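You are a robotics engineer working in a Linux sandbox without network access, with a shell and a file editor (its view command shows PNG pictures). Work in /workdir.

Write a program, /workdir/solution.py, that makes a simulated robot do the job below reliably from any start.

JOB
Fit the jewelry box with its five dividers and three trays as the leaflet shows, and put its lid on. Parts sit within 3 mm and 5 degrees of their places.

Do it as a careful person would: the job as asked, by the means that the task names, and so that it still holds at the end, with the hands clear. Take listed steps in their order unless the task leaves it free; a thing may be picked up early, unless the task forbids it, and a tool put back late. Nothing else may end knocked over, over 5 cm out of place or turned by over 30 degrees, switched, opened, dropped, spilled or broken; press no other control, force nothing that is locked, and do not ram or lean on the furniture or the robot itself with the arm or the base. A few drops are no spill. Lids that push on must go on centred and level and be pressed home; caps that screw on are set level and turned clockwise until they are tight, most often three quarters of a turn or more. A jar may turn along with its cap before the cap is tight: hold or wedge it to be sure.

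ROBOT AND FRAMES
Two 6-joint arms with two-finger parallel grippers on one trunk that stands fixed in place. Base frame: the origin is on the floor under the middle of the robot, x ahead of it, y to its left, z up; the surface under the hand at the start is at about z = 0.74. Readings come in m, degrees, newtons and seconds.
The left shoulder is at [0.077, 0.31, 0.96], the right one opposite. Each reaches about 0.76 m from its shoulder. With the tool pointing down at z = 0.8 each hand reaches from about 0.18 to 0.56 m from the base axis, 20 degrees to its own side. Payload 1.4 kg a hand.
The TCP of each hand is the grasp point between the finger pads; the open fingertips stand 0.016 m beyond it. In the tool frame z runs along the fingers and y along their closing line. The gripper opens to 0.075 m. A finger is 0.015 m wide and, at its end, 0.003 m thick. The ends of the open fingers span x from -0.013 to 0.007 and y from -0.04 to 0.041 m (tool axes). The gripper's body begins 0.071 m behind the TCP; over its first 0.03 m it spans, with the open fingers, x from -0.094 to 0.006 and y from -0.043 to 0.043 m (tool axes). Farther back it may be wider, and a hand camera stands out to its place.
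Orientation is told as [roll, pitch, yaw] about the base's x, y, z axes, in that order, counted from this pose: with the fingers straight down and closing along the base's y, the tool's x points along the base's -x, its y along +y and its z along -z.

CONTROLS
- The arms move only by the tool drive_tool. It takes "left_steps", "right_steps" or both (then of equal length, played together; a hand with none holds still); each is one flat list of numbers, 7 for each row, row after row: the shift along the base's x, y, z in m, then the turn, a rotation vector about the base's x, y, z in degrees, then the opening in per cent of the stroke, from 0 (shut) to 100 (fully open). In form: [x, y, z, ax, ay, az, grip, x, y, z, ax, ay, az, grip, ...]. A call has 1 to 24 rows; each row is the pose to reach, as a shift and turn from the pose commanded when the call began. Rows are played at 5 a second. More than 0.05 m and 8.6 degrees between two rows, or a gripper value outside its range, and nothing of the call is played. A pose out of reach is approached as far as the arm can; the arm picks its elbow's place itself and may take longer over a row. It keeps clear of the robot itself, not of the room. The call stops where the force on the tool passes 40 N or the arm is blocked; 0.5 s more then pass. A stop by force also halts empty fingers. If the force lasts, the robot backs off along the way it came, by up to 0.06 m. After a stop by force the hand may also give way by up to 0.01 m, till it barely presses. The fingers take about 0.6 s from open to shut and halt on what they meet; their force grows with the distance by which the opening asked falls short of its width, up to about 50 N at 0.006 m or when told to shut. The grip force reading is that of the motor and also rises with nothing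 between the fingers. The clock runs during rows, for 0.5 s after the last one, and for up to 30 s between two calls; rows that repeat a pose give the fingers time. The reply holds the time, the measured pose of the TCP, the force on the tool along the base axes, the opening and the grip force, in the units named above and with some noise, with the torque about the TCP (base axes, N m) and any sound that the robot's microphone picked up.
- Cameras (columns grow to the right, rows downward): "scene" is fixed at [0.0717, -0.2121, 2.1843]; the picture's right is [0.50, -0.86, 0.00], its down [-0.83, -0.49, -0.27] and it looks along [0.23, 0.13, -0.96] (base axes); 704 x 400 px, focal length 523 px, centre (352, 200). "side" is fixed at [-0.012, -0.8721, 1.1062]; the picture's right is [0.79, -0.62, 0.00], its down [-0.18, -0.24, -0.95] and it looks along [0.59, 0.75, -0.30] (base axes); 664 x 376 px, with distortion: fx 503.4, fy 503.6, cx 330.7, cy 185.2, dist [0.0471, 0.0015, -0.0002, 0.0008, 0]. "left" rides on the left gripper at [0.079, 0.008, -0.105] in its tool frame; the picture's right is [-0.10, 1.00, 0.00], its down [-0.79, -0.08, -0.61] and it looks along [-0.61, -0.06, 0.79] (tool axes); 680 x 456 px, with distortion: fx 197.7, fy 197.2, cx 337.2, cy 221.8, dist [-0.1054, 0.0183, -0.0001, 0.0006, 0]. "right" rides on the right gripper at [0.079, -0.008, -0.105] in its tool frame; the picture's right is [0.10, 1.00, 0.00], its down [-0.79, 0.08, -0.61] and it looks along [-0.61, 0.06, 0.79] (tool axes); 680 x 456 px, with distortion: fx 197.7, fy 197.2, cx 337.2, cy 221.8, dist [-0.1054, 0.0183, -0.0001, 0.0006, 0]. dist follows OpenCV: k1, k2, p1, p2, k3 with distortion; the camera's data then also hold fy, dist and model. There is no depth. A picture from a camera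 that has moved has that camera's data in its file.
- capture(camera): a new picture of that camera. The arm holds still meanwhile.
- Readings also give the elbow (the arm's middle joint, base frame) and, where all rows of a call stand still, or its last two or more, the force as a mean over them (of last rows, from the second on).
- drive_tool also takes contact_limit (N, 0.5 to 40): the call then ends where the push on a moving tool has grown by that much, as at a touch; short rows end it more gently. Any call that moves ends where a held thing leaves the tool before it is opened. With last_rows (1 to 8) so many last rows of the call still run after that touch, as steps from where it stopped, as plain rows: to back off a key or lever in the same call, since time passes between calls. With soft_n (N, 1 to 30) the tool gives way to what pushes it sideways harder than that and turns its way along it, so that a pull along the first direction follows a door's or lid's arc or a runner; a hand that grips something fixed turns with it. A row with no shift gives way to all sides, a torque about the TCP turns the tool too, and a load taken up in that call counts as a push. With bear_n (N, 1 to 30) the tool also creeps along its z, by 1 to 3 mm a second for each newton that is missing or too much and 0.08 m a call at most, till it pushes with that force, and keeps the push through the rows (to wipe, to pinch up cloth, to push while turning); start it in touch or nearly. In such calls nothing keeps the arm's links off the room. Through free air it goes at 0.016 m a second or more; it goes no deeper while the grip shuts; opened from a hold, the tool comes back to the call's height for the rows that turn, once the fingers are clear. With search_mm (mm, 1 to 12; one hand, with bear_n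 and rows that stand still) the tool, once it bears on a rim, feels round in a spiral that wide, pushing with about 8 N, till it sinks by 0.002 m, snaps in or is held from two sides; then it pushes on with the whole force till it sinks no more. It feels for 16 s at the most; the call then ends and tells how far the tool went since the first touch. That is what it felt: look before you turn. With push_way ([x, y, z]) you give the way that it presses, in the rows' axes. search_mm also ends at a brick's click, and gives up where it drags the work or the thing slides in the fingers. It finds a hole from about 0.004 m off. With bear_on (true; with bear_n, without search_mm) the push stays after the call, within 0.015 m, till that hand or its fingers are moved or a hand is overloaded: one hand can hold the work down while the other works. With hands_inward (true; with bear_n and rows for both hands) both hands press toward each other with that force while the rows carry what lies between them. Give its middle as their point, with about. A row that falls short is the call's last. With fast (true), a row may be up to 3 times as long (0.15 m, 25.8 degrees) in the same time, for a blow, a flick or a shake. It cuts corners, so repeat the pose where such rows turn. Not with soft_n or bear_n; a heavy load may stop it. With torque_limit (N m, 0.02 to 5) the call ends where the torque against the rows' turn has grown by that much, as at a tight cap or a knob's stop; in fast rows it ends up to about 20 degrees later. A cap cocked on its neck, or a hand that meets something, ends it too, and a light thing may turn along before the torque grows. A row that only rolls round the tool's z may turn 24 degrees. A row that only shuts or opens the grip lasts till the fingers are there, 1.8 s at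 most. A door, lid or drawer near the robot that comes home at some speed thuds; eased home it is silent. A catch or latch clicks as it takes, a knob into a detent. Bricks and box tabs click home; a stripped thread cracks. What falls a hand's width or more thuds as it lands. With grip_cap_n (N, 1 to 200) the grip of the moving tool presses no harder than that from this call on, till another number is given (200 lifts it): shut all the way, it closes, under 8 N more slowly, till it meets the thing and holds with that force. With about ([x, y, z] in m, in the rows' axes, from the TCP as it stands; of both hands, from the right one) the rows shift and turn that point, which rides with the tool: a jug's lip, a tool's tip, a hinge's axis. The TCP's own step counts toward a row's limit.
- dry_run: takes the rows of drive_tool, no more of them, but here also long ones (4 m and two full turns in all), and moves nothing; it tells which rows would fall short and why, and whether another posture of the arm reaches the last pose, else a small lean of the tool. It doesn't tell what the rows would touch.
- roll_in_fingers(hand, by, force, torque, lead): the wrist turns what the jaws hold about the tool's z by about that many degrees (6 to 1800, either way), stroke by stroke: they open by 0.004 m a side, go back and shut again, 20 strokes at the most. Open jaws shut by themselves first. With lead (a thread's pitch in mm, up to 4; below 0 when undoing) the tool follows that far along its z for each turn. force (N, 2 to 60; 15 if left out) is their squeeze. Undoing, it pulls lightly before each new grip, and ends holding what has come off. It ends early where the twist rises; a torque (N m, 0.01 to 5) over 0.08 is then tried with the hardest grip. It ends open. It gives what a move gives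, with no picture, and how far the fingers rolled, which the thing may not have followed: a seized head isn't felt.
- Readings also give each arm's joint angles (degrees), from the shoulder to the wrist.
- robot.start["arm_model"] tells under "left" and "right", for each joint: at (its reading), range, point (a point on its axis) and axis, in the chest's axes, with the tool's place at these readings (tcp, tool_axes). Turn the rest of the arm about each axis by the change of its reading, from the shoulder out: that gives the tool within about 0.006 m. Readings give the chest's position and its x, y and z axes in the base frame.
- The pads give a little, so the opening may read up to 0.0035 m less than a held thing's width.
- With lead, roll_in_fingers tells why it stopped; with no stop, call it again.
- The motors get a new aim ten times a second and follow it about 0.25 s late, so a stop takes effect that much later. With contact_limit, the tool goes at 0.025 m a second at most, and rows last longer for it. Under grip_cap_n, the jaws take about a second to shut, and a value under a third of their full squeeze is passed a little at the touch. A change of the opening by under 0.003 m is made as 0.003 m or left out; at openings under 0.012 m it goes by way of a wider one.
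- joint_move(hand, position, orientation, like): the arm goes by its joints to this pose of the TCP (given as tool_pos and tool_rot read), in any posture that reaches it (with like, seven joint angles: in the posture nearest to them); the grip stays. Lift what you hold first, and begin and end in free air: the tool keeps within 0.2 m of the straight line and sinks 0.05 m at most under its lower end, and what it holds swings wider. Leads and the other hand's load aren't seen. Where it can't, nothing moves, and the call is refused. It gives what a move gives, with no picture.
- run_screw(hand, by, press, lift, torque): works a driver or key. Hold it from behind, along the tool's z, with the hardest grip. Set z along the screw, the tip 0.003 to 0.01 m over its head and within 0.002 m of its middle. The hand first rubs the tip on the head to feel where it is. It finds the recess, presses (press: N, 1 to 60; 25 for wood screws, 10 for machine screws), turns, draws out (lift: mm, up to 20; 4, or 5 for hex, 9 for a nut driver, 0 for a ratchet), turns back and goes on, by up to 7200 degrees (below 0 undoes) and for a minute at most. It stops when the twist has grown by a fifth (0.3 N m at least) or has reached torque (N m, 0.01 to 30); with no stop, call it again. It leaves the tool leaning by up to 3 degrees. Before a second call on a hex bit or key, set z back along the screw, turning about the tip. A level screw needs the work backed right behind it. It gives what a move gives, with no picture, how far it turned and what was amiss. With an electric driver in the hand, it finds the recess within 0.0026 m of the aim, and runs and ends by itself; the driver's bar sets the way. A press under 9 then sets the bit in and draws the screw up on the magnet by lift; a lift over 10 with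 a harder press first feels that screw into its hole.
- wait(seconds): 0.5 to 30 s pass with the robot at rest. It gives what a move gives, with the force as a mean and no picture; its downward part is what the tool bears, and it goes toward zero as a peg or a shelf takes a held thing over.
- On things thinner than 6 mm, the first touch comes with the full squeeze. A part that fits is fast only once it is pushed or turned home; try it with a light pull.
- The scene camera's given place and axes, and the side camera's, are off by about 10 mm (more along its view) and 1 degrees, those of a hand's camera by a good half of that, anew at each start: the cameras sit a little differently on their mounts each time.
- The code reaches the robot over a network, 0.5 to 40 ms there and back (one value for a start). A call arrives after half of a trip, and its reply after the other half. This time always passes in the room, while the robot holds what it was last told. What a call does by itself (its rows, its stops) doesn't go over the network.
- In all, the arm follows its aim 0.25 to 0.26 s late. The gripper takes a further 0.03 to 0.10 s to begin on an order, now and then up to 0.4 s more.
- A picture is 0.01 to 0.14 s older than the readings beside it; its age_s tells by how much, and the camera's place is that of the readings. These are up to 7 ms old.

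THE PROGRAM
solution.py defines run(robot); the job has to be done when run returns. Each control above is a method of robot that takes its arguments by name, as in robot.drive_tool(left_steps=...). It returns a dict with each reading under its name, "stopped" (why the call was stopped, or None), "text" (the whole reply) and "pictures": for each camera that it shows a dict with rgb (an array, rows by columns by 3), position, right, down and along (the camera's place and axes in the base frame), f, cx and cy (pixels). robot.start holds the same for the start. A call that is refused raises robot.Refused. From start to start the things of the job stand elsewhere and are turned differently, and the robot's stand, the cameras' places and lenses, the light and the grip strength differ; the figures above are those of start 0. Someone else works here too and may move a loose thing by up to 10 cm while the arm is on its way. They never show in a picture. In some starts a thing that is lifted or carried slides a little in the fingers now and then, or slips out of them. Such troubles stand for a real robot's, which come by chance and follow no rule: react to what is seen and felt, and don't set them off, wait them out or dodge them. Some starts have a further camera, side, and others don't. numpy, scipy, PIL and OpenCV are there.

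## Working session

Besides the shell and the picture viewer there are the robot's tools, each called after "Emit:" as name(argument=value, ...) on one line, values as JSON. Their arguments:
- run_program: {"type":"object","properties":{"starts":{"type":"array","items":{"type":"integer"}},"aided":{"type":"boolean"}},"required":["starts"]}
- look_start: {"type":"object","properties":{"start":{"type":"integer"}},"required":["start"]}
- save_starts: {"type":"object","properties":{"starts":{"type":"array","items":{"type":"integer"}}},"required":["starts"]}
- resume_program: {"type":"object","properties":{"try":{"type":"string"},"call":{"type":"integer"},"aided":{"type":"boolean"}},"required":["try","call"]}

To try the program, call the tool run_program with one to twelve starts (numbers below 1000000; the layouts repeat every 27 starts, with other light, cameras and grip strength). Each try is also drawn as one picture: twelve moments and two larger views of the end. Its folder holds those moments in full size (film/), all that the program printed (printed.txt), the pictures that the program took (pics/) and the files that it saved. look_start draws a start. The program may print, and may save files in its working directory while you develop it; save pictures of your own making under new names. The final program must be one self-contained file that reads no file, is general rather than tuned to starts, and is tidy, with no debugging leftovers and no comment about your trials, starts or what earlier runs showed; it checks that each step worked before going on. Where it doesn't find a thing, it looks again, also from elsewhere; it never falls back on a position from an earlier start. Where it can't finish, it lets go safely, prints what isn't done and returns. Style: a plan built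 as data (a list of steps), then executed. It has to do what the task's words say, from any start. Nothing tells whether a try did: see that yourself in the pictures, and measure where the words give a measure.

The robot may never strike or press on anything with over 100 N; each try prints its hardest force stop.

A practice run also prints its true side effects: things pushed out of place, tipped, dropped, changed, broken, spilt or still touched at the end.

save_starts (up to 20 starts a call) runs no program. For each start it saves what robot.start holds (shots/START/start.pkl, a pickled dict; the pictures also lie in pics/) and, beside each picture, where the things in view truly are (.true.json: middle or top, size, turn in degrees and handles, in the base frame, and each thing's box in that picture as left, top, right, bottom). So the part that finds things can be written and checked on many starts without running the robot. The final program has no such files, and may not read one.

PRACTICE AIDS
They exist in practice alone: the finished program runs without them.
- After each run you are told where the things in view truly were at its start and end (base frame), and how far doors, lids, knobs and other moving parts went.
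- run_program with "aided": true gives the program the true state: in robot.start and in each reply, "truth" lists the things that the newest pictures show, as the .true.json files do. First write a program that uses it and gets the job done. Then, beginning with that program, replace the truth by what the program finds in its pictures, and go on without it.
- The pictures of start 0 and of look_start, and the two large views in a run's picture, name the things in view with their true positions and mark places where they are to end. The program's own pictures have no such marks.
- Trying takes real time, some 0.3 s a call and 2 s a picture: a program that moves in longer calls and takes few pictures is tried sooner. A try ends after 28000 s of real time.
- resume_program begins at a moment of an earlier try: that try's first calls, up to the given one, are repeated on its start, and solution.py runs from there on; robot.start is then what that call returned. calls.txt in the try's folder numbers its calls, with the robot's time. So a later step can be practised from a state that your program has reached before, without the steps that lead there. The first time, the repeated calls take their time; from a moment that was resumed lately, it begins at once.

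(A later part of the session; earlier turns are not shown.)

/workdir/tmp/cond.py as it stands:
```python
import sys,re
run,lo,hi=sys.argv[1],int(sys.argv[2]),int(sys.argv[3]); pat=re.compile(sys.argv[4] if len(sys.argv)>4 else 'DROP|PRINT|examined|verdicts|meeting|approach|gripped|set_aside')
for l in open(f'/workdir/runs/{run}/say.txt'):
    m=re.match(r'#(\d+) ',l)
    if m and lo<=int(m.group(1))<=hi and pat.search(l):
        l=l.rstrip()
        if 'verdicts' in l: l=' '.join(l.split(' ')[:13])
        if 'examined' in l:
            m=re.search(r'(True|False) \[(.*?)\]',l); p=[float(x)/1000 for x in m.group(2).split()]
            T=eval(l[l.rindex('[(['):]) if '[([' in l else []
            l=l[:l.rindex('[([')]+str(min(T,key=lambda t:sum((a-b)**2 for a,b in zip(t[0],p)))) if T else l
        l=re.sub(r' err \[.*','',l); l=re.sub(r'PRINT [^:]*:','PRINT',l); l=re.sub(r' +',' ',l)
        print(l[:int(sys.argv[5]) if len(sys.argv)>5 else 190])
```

```bash
cd /workdir; python tmp/cond.py 039_start169 500 706 '.' 260 | head -80; ls runs/039_start169 runs/039_start169/film
```

```text
#506 look R:short 0.92/27/s4
#506 hold [-0.8 1.2 -4. 1.9 0.6 0.1] w 4.4
#509 look L:box 0.94/467/s7
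#513 watch R:short 0.72/63/s1>0.96/24/s1 R:box 0.88/458/s20 L:box 0.93/394/s0 L:shortX0.56/110/s8>0.62/101/s6 rel [ 7.3 4.7 74.8 -0.1 -4.2 0.5] ERR [ 0. 4. -22.5]
#521 watch R:short 0.90/61/s11 R:box 0.87/472/s5 L:box 0.93/396/s0 L:short 0.95/78/s3 rel [ 1.2 -5.3 81.8 2.4 2.9 0.4] ERR [ 0. -0.3 0.6]
#541 watch R:short?- R:box 0.90/427/s1 L:box 0.93/333/s0 L:short 1.00/59/s0 rel [ 0.5 -0.9 59.5 -0.2 0.1 -0.2] ERR [-0.2 0.3 0.3]
#555 lower False 14 0.5,-0.2,53.7|0.2 f-0.1 ; -1.0,1.5,53.4|0.2 f0.5 ; -1.5,2.8,53.0|0.2 f2.5 ; -2.3,1.9,52.5|0.2 f4.9 ; -1.7,2.0,52.4|0.1 f6.9 ; -1.6,1.7,52.6|0.2 f0.6 ; -0.8,1.0,52.2|0.1 f8.1 F [2. 1.9 8.1]
#558 watch R:short?- R:box 0.86/422/s3 L:box 0.92/348/s1 L:short 0.98/32/s0 rel [-1. 2.8 53.6 0.8 0.3 0.1] ERR [-0.6 -0.5 0.4]
#568 watch R:short?- R:box 0.87/444/s1 L:box 0.93/350/s0 L:short 1.00/65/s0 rel [ 1.9 -1.6 61.5 -0.3 -0.5 -0.3] ERR [-0.9 0.1 0.3]
#575 watch R:short?- R:box 0.85/416/s0 L:box 0.93/339/s0 L:short 1.00/56/s0 rel [-0.3 1.2 58.3 0.1 0.1 0.1] ERR [-0.5 0.2 0.1]
#579 lower True 4 0.5,0.3,56.9|0.1 f0.3 ; 0.7,-0.3,55.2|0.1 f-0.2 ; 0.0,0.1,54.3|0.2 f-0.5 ; -0.2,-1.0,48.6|0.1 f-0.4 F [4.5 2.3 0. ]
#582 watch R:short?- R:box 0.85/400/s4 L:box 0.93/353/s0 L:short 0.95/31/s0 rel [-0.4 -0.5 46.6 0.1 0.1 0.1] ERR [-0.1 0.5 0.4]
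#593 lower True 6 -0.3,-0.2,31.0|0.0 f0.1 ; -0.1,-0.1,30.5|0.0 f1.9 ; -1.2,-1.6,26.4|0.2 f0.6 ; -1.0,-1.2,26.0|0.1 f3.4 ; -0.0,-0.4,25.8|0.0 f3.2 ; -0.4,-0.6,25.5|0.0 f2.5 F [-3.2 -2.6 2.9]
#594 lower False 1 0.5,-0.2,24.9|0.0 f8.1 F [0.9 1.6 8.5]
#597 lower False 3 0.2,-0.4,24.9|0.0 f7.7 ; 0.2,-0.4,24.9|0.0 f6.2 ; 0.3,-0.3,25.0|0.0 f4.6 F [-3.2 -3.2 5. ]
#598 lower False 1 0.2,-0.3,24.2|0.0 f9.1 F [-0.9 -2.1 9.5]
#598 lower False 0 F [-0.9 -2.1 9.5]
#601 watch R:short?- R:box 0.85/398/s7 L:box 0.99/357/s0 L:short 1.00/38/s0 rel [-0.4 -0.5 27.2 -0.3 0.1 0.1] ERR [-1.1 0.7 0. ]
#601 wiggle
#605 lower False 3 -0.9,-0.9,27.4|0.1 f12.0 ; -1.2,-1.3,27.6|0.2 f10.9 ; -1.2,-1.2,27.8|0.2 f9.2 F [1.9 1.5 9.6]
#605 lower False 0 F [1.9 1.5 9.6]
#609 lower False 4 -1.1,-1.1,28.0|0.1 f8.5 ; -0.6,-0.7,28.2|0.0 f3.4 ; -0.2,-0.5,27.9|-0.1 f5.4 ; -0.3,-0.5,28.0|0.0 f4.3 F [-2. -3.6 4.7]
#610 lower False 1 0.1,-0.6,27.3|0.0 f11.9 F [ 2.1 2.1 12.3]
#610 lower False 0 F [ 2.1 2.1 12.3]
#613 watch R:short?- R:box 0.87/392/s0 L:box 0.99/356/s1 L:short 0.98/24/s0 rel [-0.4 -0.6 27.1 -0.3 0.2 0.1] ERR [-1.1 0.6 -0.1]
#614 wiggle
#622 lower False 7 -0.3,0.5,28.1|-0.2 f2.5 ; -0.2,0.5,27.7|-0.1 f4.6 ; -0.0,0.7,27.7|-0.1 f8.4 ; -0.3,0.5,27.9|-0.1 f7.6 ; -0.0,0.6,27.8|-0.1 f3.1 ; -0.1,0.5,27.6|-0.1 f3.2 ; -0.1,0.5,27.4|-0.1 f7.1 F [0.2 0.9 7.5]
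#622 lower False 0 F [0.2 0.9 7.5]
#625 lower False 3 0.0,0.6,27.6|-0.1 f6.1 ; 0.0,0.6,27.6|-0.1 f5.7 ; -0.1,0.4,27.6|-0.0 f9.1 F [2. 1.9 9.5]
#625 lower False 0 F [2. 1.9 9.5]
#625 lower False 0 F [2. 1.9 9.5]
#628 watch R:short?- R:box 0.86/396/s2 L:box 0.98/358/s0 L:short 1.00/38/s0 rel [-0.2 -0.6 27. -0.1 0.3 0.2] ERR [-1.1 -0.4 -0.2]
#628 wiggle
#634 lower False 5 0.1,-0.6,27.3|0.1 f1.8 ; -0.2,-0.8,27.1|0.2 f6.7 ; -0.5,-1.0,27.2|0.2 f5.6 ; -0.4,-0.9,27.2|0.2 f3.3 ; -0.3,-0.8,27.1|0.2 f4.2 F [-0.9 0.6 4.6]
#635 lower False 1 -0.5,-1.4,26.5|0.2 f10.8 F [ 1.5 2.2 11.2]
#638 lower False 3 -0.2,-1.1,26.5|0.2 f8.1 ; -0.1,-0.7,26.8|0.1 f5.2 ; 0.0,-0.5,27.2|0.1 f9.5 F [2.5 2.1 9.9]
#638 lower False 0 F [2.5 2.1 9.9]
#638 lower False 0 F [2.5 2.1 9.9]
#641 watch R:short?- R:box 0.85/395/s1 L:box 0.98/359/s0 L:short 1.00/39/s0 rel [-0.3 -0.6 27.1 -0.2 -0.1 0.2] ERR [-1.3 -0.4 -0.1]
#642 wiggle
#649 lower False 6 0.0,1.8,29.8|-0.3 f0.7 ; -0.1,1.6,29.1|-0.2 f1.8 ; 0.1,0.8,27.9|-0.2 f6.1 ; -0.2,0.5,28.0|-0.2 f4.1 ; 0.1,0.4,28.1|-0.2 f6.5 ; -0.0,0.5,28.0|-0.1 f5.9 F [2.1 3.2 6.3]
#649 lower False 0 F [2.1 3.2 6.3]
#655 lower False 6 -0.4,-0.1,28.1|-0.0 f0.9 ; -0.5,-0.2,27.9|-0.0 f1.0 ; -1.2,-0.8,27.5|0.1 f3.4 ; -0.8,-0.4,27.2|-0.0 f4.7 ; -0.5,0.0,27.4|0.1 f8.5 ; -0.9,-0.1,27.6|0.1 f7.8 F [2.6 2.3 8.2]
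#655 lower False 0 F [2.6 2.3 8.2]
#655 lower False 0 F [2.6 2.3 8.2]
#658 watch R:short?- R:box 0.87/399/s1 L:box 0.99/358/s4 L:short 0.99/38/s0 rel [-0.2 -0.4 27. 0.3 0.1 0.4] ERR [-0. 0.5 0.8]
#658 wiggle
#662 lower False 3 0.2,-0.3,27.0|0.5 f8.3 ; 0.2,-0.3,27.2|0.4 f6.4 ; 0.6,-0.5,27.4|0.4 f3.6 F [0.5 1.6 4. ]
#664 lower False 2 0.3,-0.3,26.7|0.4 f4.6 ; 0.4,-0.4,25.8|0.3 f9.9 F [-0.7 -1.5 10.3]
#667 lower False 3 0.6,-0.2,25.8|0.2 f11.2 ; 0.3,-0.5,26.1|0.2 f8.6 ; 0.7,-0.1,26.2|0.1 f9.2 F [-0.3 0.4 9.6]
#667 lower False 0 F [-0.3 0.4 9.6]
#667 lower False 0 F [-0.3 0.4 9.6]
#670 watch R:short?- R:box 0.84/403/s2 L:box 0.98/358/s0 L:short 1.00/40/s0 rel [-0.1 -0.6 27.1 -0.2 -0.1 0.3] ERR [ 0. 0.4 -0.1]
#671 wiggle
#678 lower False 6 0.2,0.3,28.6|-0.2 f0.9 ; -0.0,0.3,28.4|-0.2 f3.0 ; -0.2,0.1,27.9|-0.2 f3.6 ; -0.5,-0.4,27.8|-0.1 f4.6 ; -0.5,-0.4,27.8|-0.1 f4.9 ; -0.5,-0.4,27.8|-0.1 f3.7 F [-2.4 -2.2 4.1]
#679 lower False 1 0.0,0.1,27.0|-0.1 f7.5 F [-2.3 -2.4 7.9]
#682 lower False 3 0.1,0.1,27.1|-0.1 f7.4 ; 0.1,0.2,27.4|-0.1 f4.1 ; 0.1,0.2,27.4|-0.1 f5.2 F [-3.5 -1.8 5.6]
#682 lower False 0 F [-3.5 -1.8 5.6]
#682 lower False 0 F [-3.5 -1.8 5.6]
#685 watch R:short?- R:box 0.85/396/s2 L:box 0.99/357/s0 L:short?- rel [-0.2 -0.6 27.3 -0.1 -0.2 0.2] ERR [-0.2 -0.5 0.1]
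#685 wiggle
#689 lower False 3 -0.0,-0.6,27.2|0.4 f4.9 ; -0.1,-0.6,27.4|0.4 f4.8 ; -0.3,-0.6,27.6|0.4 f4.7 F [0.1 0.2 5.1]
#690 lower False 1 -0.1,-0.5,26.9|0.4 f7.4 F [-2.3 -3.2 7.8]
#693 lower False 3 0.1,-0.3,27.0|0.3 f11.3 ; 0.2,-0.2,27.2|0.3 f8.7 ; 0.1,-0.3,27.3|0.2 f7.9 F [0. 0.5 8.3]
#693 lower False 0 F [0. 0.5 8.3]
#693 lower False 0 F [0. 0.5 8.3]
#696 watch R:short?- R:box 0.84/397/s0 L:box 0.99/356/s0 L:short?- rel [-0.1 -0.6 27.2 -0.1 0.1 0.3] ERR [-0.1 -0.6 1. ]
#697 wiggle
#698 PRINT the short does not go down
#703 survey box(369,67,-80) rack(581,388,-91) board(577,-223,88) short(485,389,85) red(487,-360,80) green(381,-93,87) blue(441,-234,-2) lid(717,-270,130)
#703 ==== put_in ('short', 0, 0, 90) t=786 real=1226
#705 look R:short?-
#705 hold [ 3.9 -0.1 -31.5 -1.1 -1.9 -0.8] w 4.4
#705 set_aside short
#705 PRINT there is no room to put the short down
#706 survey box(371,65,-80) rack(581,389,-91) board(577,-223,88) short(485,389,85) red(487,-360,80) green(381,-93,87) blue(441,-234,-3) lid(717,-270,130)
#706 ==== put_in ('short', 0, 0, 90) t=795 real=1258
#706 set_aside short
#706 PRINT there is no room to put the short down
runs/039_start169:
calls.txt
film
film.png
log.pkl
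pics
printed.txt
say.txt
snap
solution.py

runs/039_start169/film:
00_0s.png
01_65s.png
02_100s.png
03_157s.png
04_247s.png
05_346s.png
06_528s.png
07_688s.png
08_796s.png
09_829s.png
10_850s.png
11_919s.png
```

```bash
cd /workdir; python tmp/cond.py 039_start169 438 512 '.' 260 | head -40; cat tmp/t_e1.py; cat tmp/t_b.py; cat tmp/dev.py
```

```text
#439 watch L:box 0.92/492/s1 R:box 0.98/367/s0 L:short 1.00/66/s0 R:short?- rel [-0.3 -0.1 0.2 -0.1 -0.1 -0. ] ERR [-0.2 0.2 0. ]
#439 truth [('long ', 0.2, 20.4, 22.0, 0), ('long ', -0.2, -20.4, 22.0, 0), ('short', 44.9, -0.3, 22.0, 0)]
#439 ==== put_in ('short', 0, 0, 90) t=514 real=803
#439 approach short left pitch 91 roll 0 w 27.7 cost 0.0 [502. 136.1 744.3] 54
#442 look L:short 1.00/165/s5 L:box 0.88/140/s1
#445 look L:short 1.00/181/s0 L:box 0.89/120/s0
#456 look L:short 1.00/182/s0 L:box 0.95/86/s0
#457 gripped w 27.0 miss [ 0.8 -1.1 1.9 0.3 0.1 0. ]
#461 look L:short 0.92/150/s0
#461 hold [-0.8 -0.2 -2.1 0.1 -0.1 0.2] w 27.0
#461 meeting left [ 291.8 -192.5 937.5] [ 60.8 26.1 122.2 -36.4 62.7 -100.3] taker [ 6. 10.5 102.8 64.5 70.1 6.3] gap 45
#465 approach short right pitch 0 roll 0 w 6.0 cost 0.0 [ 340.7 -196.6 911. ] -179
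#468 look R:short 0.98/48/s7 R:green 0.99/84/s4 R:blue 1.00/105/s4
#470 look R:short 0.97/31/s1 R:green 0.99/105/s2 R:blue 0.93/176/s0
#473 look R:short 0.98/51/s4 R:green 1.00/94/s4 R:blue 1.00/68/s2
#483 look R:short 0.51/50/s1>0.79/48/s9 R:green 0.94/126/s8 R:blue 1.00/132/s32>1.00/97/s5
#485 look R:short 0.58/50/s0>0.81/48/s1 R:green 0.99/123/s1 R:blue 1.00/148/s5
#488 look R:short 0.83/56/s4 R:green 0.98/131/s3 R:blue 1.00/52/s1
#498 look R:short 0.74/59/s2>0.75/59/s0 R:green 0.99/130/s4 R:blue 1.00/73/s2
#499 gripped w 4.4 miss [ 1.7 -1.6 1.2 0.2 -0.3 -0.1]
#506 look R:short 0.92/27/s4
#506 hold [-0.8 1.2 -4. 1.9 0.6 0.1] w 4.4
#509 look L:box 0.94/467/s7
exec(open('/workdir/tmp/dev.py').read())
ims=[];L=[]
for a in sys.argv[1:]:
    run,n=a.split(':'); n=int(n); k=[int(x[-8:-4]) for x in sorted(glob.glob(f'/workdir/runs/{run}/snap/snap_*'))]; n=max(j for j in k if j<=n)
    p=pic(run,n); ims.append(p['rgb'][20:340,130:560,::-1].copy()); L.append(f'{run} {n} {p["name"]}')
mont(ims,'/workdir/tmp/v.png',3,1.2,labels=L)
exec(open('/workdir/tmp/dev.py').read())
run=sys.argv[1]; L=pickle.load(open(f'/workdir/runs/{run}/log.pkl','rb'))
ks=[int(x[-8:-4]) for x in sorted(glob.glob(f'/workdir/runs/{run}/snap/snap_*'))]
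for n in [k for k in ks if int(sys.argv[2])<=k<=int(sys.argv[3])]:
    w=Load(open(f'/workdir/runs/{run}/snap/snap_{n:04d}.pkl','rb')).load()
    t=L[n-1][2].get('truth'); t=t['things'] if isinstance(t,dict) else t
    out=[]
    for th in w.things:
        nm={'box':'jewelry box','lid':'jewelry box lid'}.get(th.kind.name,th.kind.name)
        c=[x for x in t if (x['name']==nm if nm.startswith('jew') else x['name'].startswith(nm))]
        if c and th.located and th.kind.name in sys.argv[4:]:
            mid=apply(th.T,th.shape.bounds.mean(0)); d=min((mid-np.array(x['centre']) for x in c),key=np.linalg.norm)
            out.append(f'{th.kind.name}{d/MM}')
    print(n,L[n-1][1].get('camera'),' '.join(out),*[f'{a.hand[0]}err{between(a.read,a.tool.T)/U6} sd{np.sqrt(np.diag(w.belief.P)[w.belief.slots[a.error]])/U6}' for a in w.arms[1:]])
import sys,pickle,glob,json,os
src=open('/workdir/tmp/main.py').read()+'\n'+open('/workdir/src/z_dev.py').read()
exec(compile(src,'devsol','exec'),globals())
sys.path.insert(0,'/workdir/tmp')
from mont import mont
class _T: n=0; t=0; truth=[]
TAP=_T()
Worker.failures=0; CUR=[0,0]
def snap(run,n,tag='snap'):
    s=Load(open(glob.glob(f'/workdir/runs/{run}/snap/{tag}_{n:04d}.pkl')[0],'rb')).load(); WORKER[0]=s; TAP.wait=TAP.__dict__.get('wait') or (lambda **k: next(r for _,_,r in log(CUR[0])[CUR[1]-1::-1] if 'left_tool_pos' in r)); CUR[:]=run,n; return s
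def pic(run,n):
    k=sorted(int(x[-8:-4]) for x in glob.glob(f'/workdir/runs/{run}/snap/snap_*')).index(n); f=sorted((x for x in glob.glob(f'/workdir/runs/{run}/pics/*.png') if '/000_' not in x),key=lambda x:int(os.path.basename(x).split('_')[0]))[k]; d=json.load(open(f[:-3]+'json')); d['rgb']=cv2.imread(f)[...,::-1].copy(); d['name']=f.split('_')[-1][:-4]; return d
def log(run): return pickle.load(open(glob.glob(f'/workdir/runs/{run}/log.pkl')[0],'rb'))
def overlay(p,view,fits,scale=2):
    im=cv2.resize(p['rgb'][...,::-1],None,fx=scale,fy=scale,interpolation=cv2.INTER_CUBIC)
    for e,f,ex in fits:
        px,n,_=e.project(view,f.M); o,w=edge_offsets(view,e,px,n,1.5)
        for q,a,b in zip(px,o,w): cv2.circle(im,tuple(np.round(((q+.5)*scale-.5)*8).astype(int).tolist()),7,(0,255,0) if b>0 and abs(a)<.8 else (0,0,255),-1,cv2.LINE_AA,3)
    return im
```

```bash
cd /workdir; cat src/c_vision.py
```

```text
# ---------------------------------------------------------------- what is known

class Frame:
    """A pose, given in that of a parent frame or in the base frame."""

    def __init__(self, local=np.eye(4), parent=None):
        self.local, self.parent = local, parent

    @property
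    def T(self):
        return self.parent.T @ self.local if self.parent else self.local

    def chain(self):
        return [self] + (self.parent.chain() if self.parent else [])


class Belief:
    """The joint uncertainty of frames, each about its own axes."""

    def __init__(self):
        self.slots, self.P = {}, np.zeros((0, 0))

    def reset(self, frame, sigma):
        if frame not in self.slots:
            self.slots[frame] = slice(len(self.P), len(self.P) + 6)
            self.P = np.pad(self.P, (0, 6))
        self.P[self.slots[frame]] = self.P[:, self.slots[frame]] = 0
        self.loosen(frame, sigma)

    def put(self, frame, T, parent, sigma):
        frame.local, frame.parent = inv(parent.T) @ T if parent else T, parent
        self.reset(frame, sigma)

    def loosen(self, frame, sigma, about=None):
        """Add doubt about the frame's own axes, or about those of another pose."""
        root = np.diag(sigma) if about is None else carry_over(inv(frame.T) @ about) * sigma
        self.P[self.slots[frame], self.slots[frame]] += root @ root.T

    def lever(self, frame, seen_from):
        """How the errors of all frames move one frame as seen from another."""
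        A = np.zeros((6, len(self.P)))
        for sign, chain in ((1, frame.chain()), (-1, seen_from.chain())):
            for link in filter(self.slots.get, chain):
                A[:, self.slots[link]] += sign * carry_over(inv(frame.T) @ link.T)
        return A

    def doubt(self, frame, seen_from):
        A = self.lever(frame, seen_from)
        return A @ self.P @ A.T + np.diag(spread(0.2, 0.2, 0.2, 0.15, 0.15, 0.15) ** 2)

    def learn(self, frame, seen_from, seen, information):
        """Take in the best estimate of one frame's pose in another, and the information behind it."""
        A, S = self.lever(frame, seen_from), self.doubt(frame, seen_from)
        own, before = A @ self.P @ A.T + 1e-12 * np.eye(6), inv(seen_from.T) @ frame.T
        goal = before @ as_pose(own @ np.linalg.solve(S, as_step(inv(before) @ seen)))
        for _ in range(3):
            rest = as_step(inv(frame.T) @ seen_from.T @ goal)
            change = self.P @ A.T @ np.linalg.solve(own, rest)
            for link, slot in self.slots.items():
                link.local = link.local @ as_pose(change[slot])
        self.P -= self.P @ A.T @ np.linalg.solve(information @ S + np.eye(6), information) @ A @ self.P
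        self.P = (self.P + self.P.T) / 2


# ---------------------------------------------------------------- pictures

FEATURES = np.array([[1 / 3, 1 / 3, 1 / 3], [1, 0, -1], [-0.5, 1, -0.5]], np.float32)
FEATURE_WEIGHTS = np.array([1, 1.3, 1.3], np.float32)
DARK = 0.004
HIGHLIGHTS = 0.35   # how much the cameras compress bright tones
RANDOM = np.random.default_rng(0)


def sample(image, pixels, mode=cv2.INTER_LINEAR):
    pixels = np.ascontiguousarray(pixels, np.float32)
    return cv2.remap(image, pixels, None, mode, borderMode=cv2.BORDER_REPLICATE)


class View:
    """A picture with its lens, the frame of its camera and the pixels that no gripper covers."""

    def __init__(self, picture, camera):
        self.camera, self.height, self.width = camera, *picture["rgb"].shape[:2]
        self.intruders = []     # (shape, frame) of the other hand
        self.white = None       # the table's colour
        self.focal = np.array([picture["f"], picture.get("fy", picture["f"])])
        self.centre = np.array([picture["cx"], picture["cy"]]) - 0.5
        self.dist = picture.get("dist", np.zeros(5))
        light = (picture["rgb"].astype(np.float32) / 255) ** 2.2
        self.features = np.log(cv2.GaussianBlur(light, (0, 0), 0.6) + DARK) @ FEATURES.T
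        self.light = cv2.GaussianBlur(light / (1 - HIGHLIGHTS * light), (0, 0), 0.6)
        self.free = np.zeros((self.height, self.width), np.uint8)
        self.free[4:-4, 4:-4] = 1
        smooth = cv2.GaussianBlur(self.features * FEATURE_WEIGHTS, (0, 0), 1.0)
        slopes = np.dstack([cv2.Sobel(smooth, cv2.CV_32F, *d) / 8 for d in ((1, 0), (0, 1))])
        self.slopes = slopes / (np.linalg.norm(slopes, axis=2, keepdims=True) + 0.08)

    def pixels(self, points):
        """Where points of the camera's frame show."""
        depth = np.maximum(points[..., 2], 1e-3)
        x, y = points[..., 0] / depth, points[..., 1] / depth
        k1, k2, p1, p2, k3 = self.dist
        r = np.minimum(x * x + y * y, 9)
        gain = 1 + r * (k1 + r * (k2 + r * k3))
        bent = [x * gain + 2 * p1 * x * y + p2 * (r + 2 * x * x), y * gain + p1 * (r + 2 * y * y) + 2 * p2 * x * y]
        return np.stack(bent, -1) * self.focal + self.centre

    def shows(self, pixels):
        column, row = np.moveaxis(np.clip(np.rint(pixels), 0, [self.width - 1, self.height - 1]).astype(int), -1, 0)
        return self.free[row, column] > 0

    def cover(self, shape, M):
        """Mark the pixels behind a shape whose pose in the camera's frame is M."""
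        mask = np.zeros_like(self.free)
        for lo, hi in zip(shape.lo, shape.hi):
            points = apply(M, np.array(list(itertools.product(*np.linspace(lo, hi, 4).T))))
            pixels = self.pixels(points[points[:, 2] > 0.01])
            if len(pixels) > 2:
                cv2.fillConvexPoly(mask, cv2.convexHull(np.rint(pixels).astype(np.int32)), 1)
        self.free[cv2.dilate(mask, np.ones((5, 5))) > 0] = 0

    def motion(self, M, points):
        """The pixels of a body's points, and how they move with the six freedoms of its pose M."""
        pixels = self.pixels(apply(M, points))
        slide = np.stack([self.pixels(apply(M, points + 1e-5 * axis)) - pixels for axis in np.eye(3)], -1) / 1e-5
        return pixels, np.concatenate([slide, np.cross(points[:, None], slide)], -1)


@dataclass
class Edges:
    """Edge samples of a body, with the step of colour that is expected along each one's way across."""
    points: np.ndarray
    along: np.ndarray
    across: np.ndarray
    contrast: np.ndarray
    plainness: np.ndarray   # how surely each one shows; faint ones vanish in shadows

    def pick(self, which):
        return Edges(*(part[which] for part in vars(self).values()))

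    def project(self, view, M):
        pixels, motion = view.motion(M, self.points)
        along, across = (np.einsum("nij,nj->ni", motion[..., :3], way) for way in (self.along, self.across))
        normals = unit(along[:, ::-1] * [-1, 1])
        return pixels, normals * np.sign((normals * across).sum(1))[:, None], motion


def visible_edges(view, camera, shape, T, bodies):
    """The edges of a shape that stand clear in a view of the bodies, a list of (shape, pose), from a camera pose."""
    eye, points = camera[:3, 3], apply(T, shape.points)
    sight = unit(points - eye)
    keep = view.shows(view.pixels(apply(inv(camera), points))) & (sight @ camera[:3, 2] > 0.35)
    keep &= abs((sight * (shape.along @ T[:3, :3].T)).sum(1)) < 0.96
    keep = np.flatnonzero(keep)
    sight, length = sight[keep], np.linalg.norm(points[keep] - eye, axis=1)
    across = unit(np.cross(sight, shape.along[keep] @ T[:3, :3].T))
    rays = (sight + np.multiply.outer([-2.2, -0.02, 0.02, 2.2], across) / view.focal[0]).reshape(-1, 3)
    reach = np.where(rays[:, 2] < -1e-3, (TABLE - 1e-3 - eye[2]) / np.minimum(rays[:, 2], -1e-3), np.inf)
    paint, upright = np.zeros((2, len(rays)), int)
    for body, pose_of_body in bodies:
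        hit = body.cast(pose_of_body, eye, rays)
        nearer = hit[0] < reach
        reach[nearer], paint[nearer], upright[nearer] = (part[nearer] for part in hit)
    reach, paint, colour = reach.reshape(4, -1), paint.reshape(4, -1), COLOURS[paint, upright].reshape(4, -1, 3)
    contrast = (colour[2] - colour[1]) * FEATURE_WEIGHTS
    clear = (abs(reach[1:3].min(0) - length) < 1.5 * MM) & (paint != PAINT["robot"]).all(0)
    clear &= np.linalg.norm(contrast, axis=1) > 0.5
    clear &= np.linalg.norm(colour[[0, 3]] - colour[[1, 2]], axis=2).max(0) < 0.5
    overhead = points[keep] + np.multiply.outer([0.008, 0.02, 0.032], UP)[:, None]
    for body, pose_of_body in bodies:
        if body is not shape:   # a crease shows by the light from above, so not under a roof
            clear &= (paint[1] != paint[2]) | (body.depth(apply(inv(pose_of_body), overhead)).max((0, 2)) < -2 * MM)
    across = across @ T[:3, :3]
    plainness = np.minimum((contrast ** 2).sum(1) / 4, 1)
    return Edges(shape.rounded(keep, across), shape.along[keep], across, unit(contrast), plainness).pick(clear)


def guesses(view, edges, M, doubt, count=4):
    """A few unlike poses around M at which the picture's slopes agree with the edges."""
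    edges = edges.pick(RANDOM.permutation(len(edges.points))[:130])
    pixels, normals, motion = edges.project(view, M)
    pattern = (normals[:, :, None] * edges.contrast[:, None]).reshape(-1, 6).astype(np.float32)
    root = np.linalg.cholesky(doubt)
    motion = motion.reshape(-1, 6) @ root
    sizes, ways = np.linalg.svd(motion / len(pixels) ** 0.5, full_matrices=False)[1:]
    slopes = (view.slopes * view.free[..., None]).reshape(-1, 6)
    trials = RANDOM.normal(0, 1.3, (int(np.clip(60 * np.prod(np.maximum(sizes / 1.3, 1)), 200, 12000)), 6))
    for blur in (2.5, 1.5, 0.8, 0):
        spots = np.rint(pixels + (trials @ ways @ motion.T).reshape(len(trials), -1, 2)).astype(int)
        index = spots[..., 1].clip(0, view.height - 1) * view.width + spots[..., 0].clip(0, view.width - 1)
        scores = np.einsum("tnc,nc->t", slopes[index], pattern) / len(pixels) - 0.004 * (trials ** 2).sum(1)
        best, trials = [], trials[np.argsort(-scores)]
        while len(trials) and len(best) < (24 if blur else count):
            best.append(trials[0])
            trials = trials[np.linalg.norm((trials - trials[0]) * sizes, axis=1) > 2.5]
        noise = RANDOM.normal(0, 1, (60, len(best), 6)) * np.minimum(0.6 * blur / (sizes + 1e-9), 0.7)
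        trials = np.concatenate([best, (best + noise).reshape(-1, 6)])
    return [M @ as_pose(root @ ways.T @ trial) for trial in best]


def edge_offsets(view, edges, pixels, normals, reach):
    """For each sample the distance along its normal to the likeliest edge, and a weight for it."""
    steps = np.arange(-reach - 1, reach + 1.1, 0.5)
    profile = pixels[:, None] + steps[:, None] * normals[:, None]
    aside = (normals[:, ::-1] * [-0.8, 0.8])[:, None]
    light = sum(sample(view.light, profile + k * aside, cv2.INTER_CUBIC) for k in (-1, 0, 1)).clip(0) / 3 + DARK
    mix = ((edges.contrast * FEATURE_WEIGHTS) @ FEATURES)[:, None]
    strength = ((np.log(light[:, 2:]) - np.log(light[:, :-2])) * mix).sum(2)[:, 1:-1]
    light = light ** 0.78    # a blurred step is most nearly even in this measure
    slope = ((light[:, 2:] - light[:, :-2]) / light.mean(1, keepdims=True) * mix).sum(2)
    before, here, after, steps = slope[:, :-2], slope[:, 1:-1], slope[:, 2:], steps[2:-2]
    peaks = (here >= before) & (here > after) & (strength > 0.06)
    score = peaks * np.sqrt(abs(strength)) * np.exp(-0.5 * (steps / (0.6 * reach)) ** 2)
    at = np.arange(len(pixels)), score.argmax(1)
    bend = np.minimum(before[at] - 2 * here[at] + after[at], -1e-9)
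    offsets = steps[at[1]] + np.clip(0.25 * (before[at] - after[at]) / bend, -0.5, 0.5)
    return offsets, peaks[at] * np.minimum(strength[at] / 0.25, 1) * view.shows(pixels)


def adjust(M, expected, doubt, rows, misses, weights):
    """One step of least squares on a pose; gives the pose and the information in the measurements."""
    information, prior = rows.T @ (rows * weights[:, None]), np.linalg.inv(doubt)
    pull = rows.T @ (weights * misses) - prior @ as_step(inv(expected) @ M)
    return M @ as_pose(np.linalg.solve(information + prior, pull)), information


@dataclass
class Fit:
    M: np.ndarray
    information: np.ndarray
    agreement: float
    surprise: float
    extent: int   # how many edge samples it rests on

    def merit(self):
        return self.agreement - 0.004 * self.surprise

    def evidence(self):
        """How much it speaks for its pose, against one that shows other edges."""
        return self.extent * (self.merit() - 0.67)


def refine(view, edges, M, expected, doubt):
    for reach in (3.5, 3, 2.5, 2, 2, 1.5, 1.5):
        pixels, normals, motion = edges.project(view, M)
        offsets, weights = edge_offsets(view, edges, pixels, normals, reach)
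        rows = np.einsum("ni,nij->nj", normals, motion)
        weights = weights / (1 + (offsets / (0.33 * reach)) ** 2) / max(1, len(offsets) / 100)
        M, information = adjust(M, expected, doubt, rows, offsets, weights)
    away = as_step(inv(expected) @ M)
    found = (weights > 0) & (abs(offsets) < 0.8)
    # Glare can make dark wood lighter than its background; its hue stays.
    offsets, weights = edge_offsets(view, replace(edges, contrast=edges.contrast * [-1, 1, 1]), pixels, normals, 1.5)
    found |= (weights > 0.7) & (abs(offsets) < 0.8) & (abs(edges.contrast[:, 0]) < 0.7)
    shown = max(edges.plainness @ view.shows(pixels), 0.7 * edges.plainness.sum())
    return Fit(M, information, edges.plainness @ found / shown, away @ np.linalg.solve(doubt, away), len(found))


def fit_edges(view, edges, expected, doubt, around=None):
    """The best fit of edges to a view, sought in the whole range of doubt or closer around a pose."""
    if around is None:
        starts = guesses(view, edges, expected, doubt)
    else:
        starts = [around] + guesses(view, edges, around, doubt / 9)
    return max((refine(view, edges, M, expected, doubt) for M in starts), key=Fit.merit)


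def finger_edges(width):
    points, along, across = [], [], []
    for (corners, outward), side in itertools.product(FINGER_OUTLINE, (-1, 1)):
        corners = (np.array(corners) * MM + [0, width / 2, 0]) * [1, side, 1]
        for a, b in zip(corners, corners[1:]):
            count = max(1, int(np.linalg.norm(b - a) / (2.5 * MM)))
            points += [a + (b - a) * (k + 0.5) / count for k in range(count)]
            along += [unit(b - a)] * count
            across += [np.multiply(outward, [1, side, 1])] * count
    return Edges(*map(np.array, (points, along, across, [(1.0, 0, 0)] * len(points))), np.ones(len(points)))


def camera_pose(picture):
    axes = np.array([picture["right"], picture["down"], picture["along"]], float).T
    return pose(picture["position"], Rotation.from_matrix(axes).as_matrix())


def camera_mount(picture, told, width):
    """The told pose of a hand's camera in its tool frame, corrected by where the open fingers show."""
    root = carry_over(told) * spread(5, 5, 5, 0.2, 0.2, 0.2)
    fit = fit_edges(View(picture, None), finger_edges(width), inv(told), root @ root.T)
    return inv(fit.M), fit.agreement
```

```bash
cd /workdir; python tmp/t_b.py 039_start169 455 512 short; python tmp/t_e1.py 039_start169:468 039_start169:470 039_start169:473 039_start169:483 039_start169:488 039_start169:498 039_start169:506
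```

```text
456 left short[5.8 4.4 0.7] short[ 9.7 -0.6  0.8] short[6.7 3.1 0.9] rerr[ 4.  -1.2 -5.6 -0.7  2.1  4.2] sd[3.1 2.2 1.1 0.2 0.2 0.5]
461 left short[5.8 4.4 0.7] short[ 9.7 -0.6  0.8] short[8.6 3.2 1.7] rerr[ 4.  -1.1 -5.6 -0.7  2.1  4.2] sd[3.1 2.2 1.1 0.2 0.2 0.5]
468 right short[5.8 4.4 0.7] short[ 9.7 -0.6  0.8] short[20.1  2.4 -3.1] rerr[ 4.  -1.1 -5.6 -0.7  2.1  4.2] sd[6.9 6.6 5.  1.8 1.8 1.2]
470 right short[5.5 4.5 0.7] short[ 9.6 -0.6  0.8] short[ 10.8   7.6 -15.9] rerr[1.6 0.7 0.2 2.1 2.  3.5] sd[4.3 4.1 2.9 0.7 0.8 0.7]
473 right short[5.1 4.6 0.7] short[ 9.3 -0.6  0.8] short[  9.8   8.7 -16.5] rerr[0.1 1.4 0.6 2.  1.7 3.6] sd[4.4 4.4 2.9 0.9 0.9 0.7]
483 right short[4.7 4.9 0.7] short[ 9.3 -0.4  0.8] short[  7.7   7.2 -13.7] rerr[-5.3  0.5  1.4  1.9  1.4  3.2] sd[3.8 3.7 2.4 0.7 0.9 0.7]
485 right short[5.3 4.9 0.7] short[ 9.5 -0.2  0.8] short[  0.6   7.8 -20.7] rerr[ 1.  -5.6  4.6  2.6  3.1  4.6] sd[3.8 4.  2.2 0.8 1.  0.7]
488 right short[5.4 4.8 0.7] short[ 9.5 -0.2  0.8] short[  3.1   9.8 -23.9] rerr[ 3.4 -5.3  4.9  2.7  3.8  4.4] sd[3.9 4.2 2.2 0.8 1.  0.7]
498 right short[5.3 4.8 0.7] short[ 9.4 -0.2  0.8] short[  3.7   8.3 -25.5] rerr[ 3.6 -4.8  4.5  3.1  3.7  4.5] sd[3.9 4.1 2.3 0.8 1.  0.7]
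506 right short[5.3 4.8 0.7] short[ 9.4 -0.1  0.8] short[  8.9  -0.7 -24.4] rerr[ 1.8 -5.8  4.3  3.1  3.3  4.3] sd[4.  4.2 2.6 0.9 1.1 0.7]
509 left short[5.3 4.8 0.7] short[ 9.4 -0.1  0.8] short[  8.1  -0.9 -21.3] rerr[ 1.8 -5.8  4.3  3.1  3.3  4.3] sd[4.1 4.2 2.6 0.9 1.1 0.7]
512 left short[5.3 4.8 0.6] short[ 9.4 -0.1  0.8] short[  4.8  11.7 -16.2] rerr[ 2.5 -6.6  4.9  3.1  3.5  4.4] sd[5.6 5.8 3.9 1.5 1.5 1. ]
```

View /workdir/tmp/v.png

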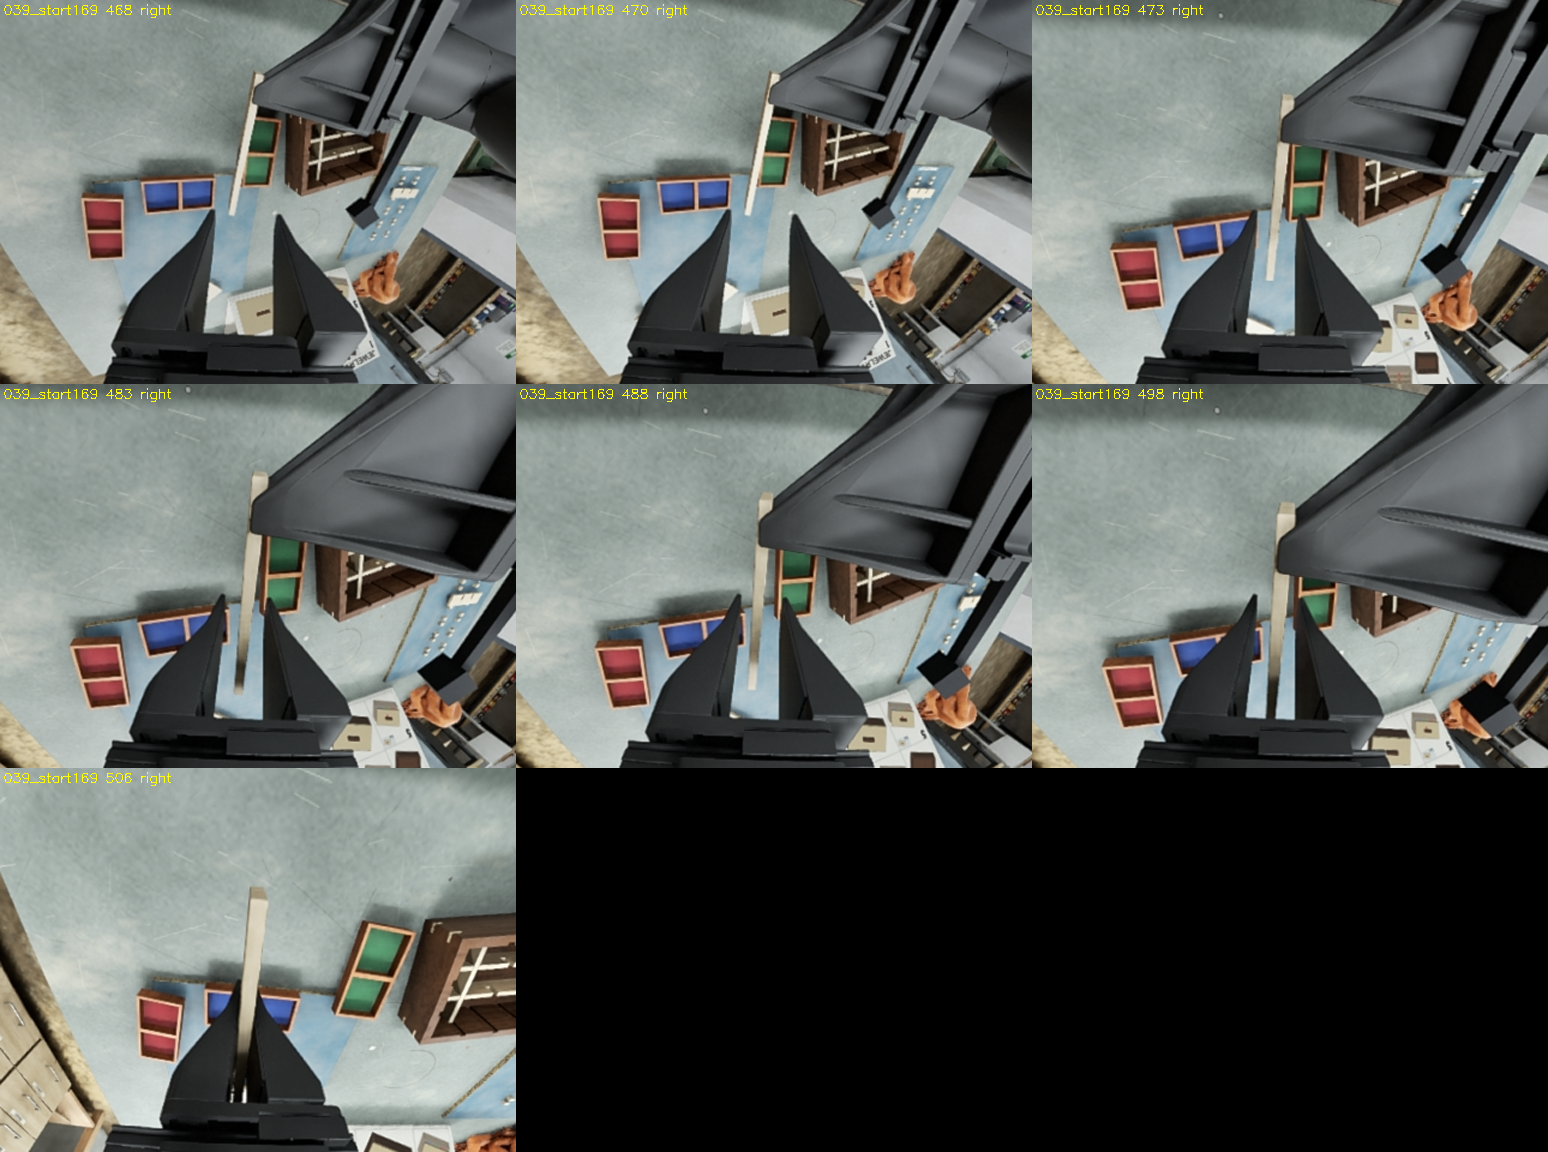

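```bash
cd /workdir; python tmp/cond.py 039_start173 500 600 '.' 300 | head -30; cat runs/039_start173/printed.txt | tail -30 | cut -c1-300
```

```text
#501 look R:red 0.95/383/s0 R:blue 0.98/44/s0
#502 gripped w 4.8 miss [-2.1 -0.9 1. 0.5 -0.2 -0.1]
#506 look R:red 0.91/343/s0
#506 hold [ 1.9 0.1 -1.2 -0.2 0.1 -0. ] w 4.8
#509 DROP red 19 of 30 at [477.5 -42. 853.4]
#512 PRINT dropped on purpose
#519 look R:box 0.90/533/s1
#522 look R:box 0.84/589/s1
#525 look R:box 0.95/420/s2 R:green 0.87/285/s4
#525 verdicts 111 2 -50/0.49(r-46 p-42 z794) -105/0.36(r32 p35 z778) -156/0.18(r40 p-40 z789)
#525 examined red at [458.7 -53.4] False [458.7 -53.4 763. ] tilt 0 ['R:green 0.87/285/s4'] ERR [-32.2 6.7 -15.5] ([0.451, -0.09, 0.778], 90)
#525 survey box(406,68,-79) rack(544,397,-88) board(542,-219,88) red? green(299,-45,23) blue(459,-217,89) lid(620,-302,92)
#525 ==== put_in ('red', -59.5, 0, 0, (3, 0)) t=536 real=881
#525 PRINT no red was found
#530 look R:box 0.89/421/s0
#533 look R:box 0.92/575/s2
#536 look R:box 0.94/360/s3 R:green 0.91/387/s0
#536 verdicts 111 2 -115/0.34(r30 p37 z801) -148/0.17(r46 p46 z838) -180/0.14(r-18 p-41 z776)
#536 examined red at [458.7 -53.4] False [458.7 -53.4 763. ] tilt 0 ['R:green 0.91/387/s0'] ERR [-32.4 6.4 -15.5] ([0.451, -0.09, 0.778], 90)
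#536 survey box(407,68,-80) rack(543,398,-88) board(542,-218,88) red? green(298,-45,23) blue(459,-217,89) lid(620,-300,92)
#536 ==== put_in ('red', -59.5, 0, 0, (3, 0)) t=592 real=1029
#536 PRINT no red was found
#541 look R:box 0.95/425/s0
#544 look R:box 0.92/281/s1
#547 look R:box 0.95/514/s4 R:green 0.82/252/s0
#547 verdicts 111 2 -42/0.50(r40 p-16 z830) -90/0.40(r-54 p-31 z797) -95/0.39(r-51 p-30 z800)
#547 examined red at [458.7 -53.4] False [458.7 -53.4 763. ] tilt 0 ['R:green 0.82/252/s0'] ERR [-33.3 7.8 -15.5] ([0.451, -0.09, 0.778], 90)
#547 survey box(407,68,-80) rack(543,399,-88) board(542,-218,88) red? green(298,-44,22) blue(459,-218,89) lid(620,-300,92)
#547 ==== put_in ('red', -59.5, 0, 0, (3, 0)) t=647 real=1167
#547 PRINT no red was found
#512 put the red tray on the left: dropped on purpose
#525 put the red tray on the left: no red was found
#536 put the red tray on the left: no red was found
#547 put the red tray on the left: no red was found
#558 put the red tray on the left: no red was found
#569 put the red tray on the left: no red was found
#580 put the red tray on the left: no red was found
#591 put the red tray on the left: no red was found
#602 put the red tray on the left: no red was found
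#613 put the red tray on the left: no red was found
#624 put the red tray on the left: no red was found
#635 put the red tray on the left: no red was found
#636 not done: put the red tray on the left; put the green tray in the middle; put the blue tray on the right; put the lid on
#636 end t=1129 real=2090
```

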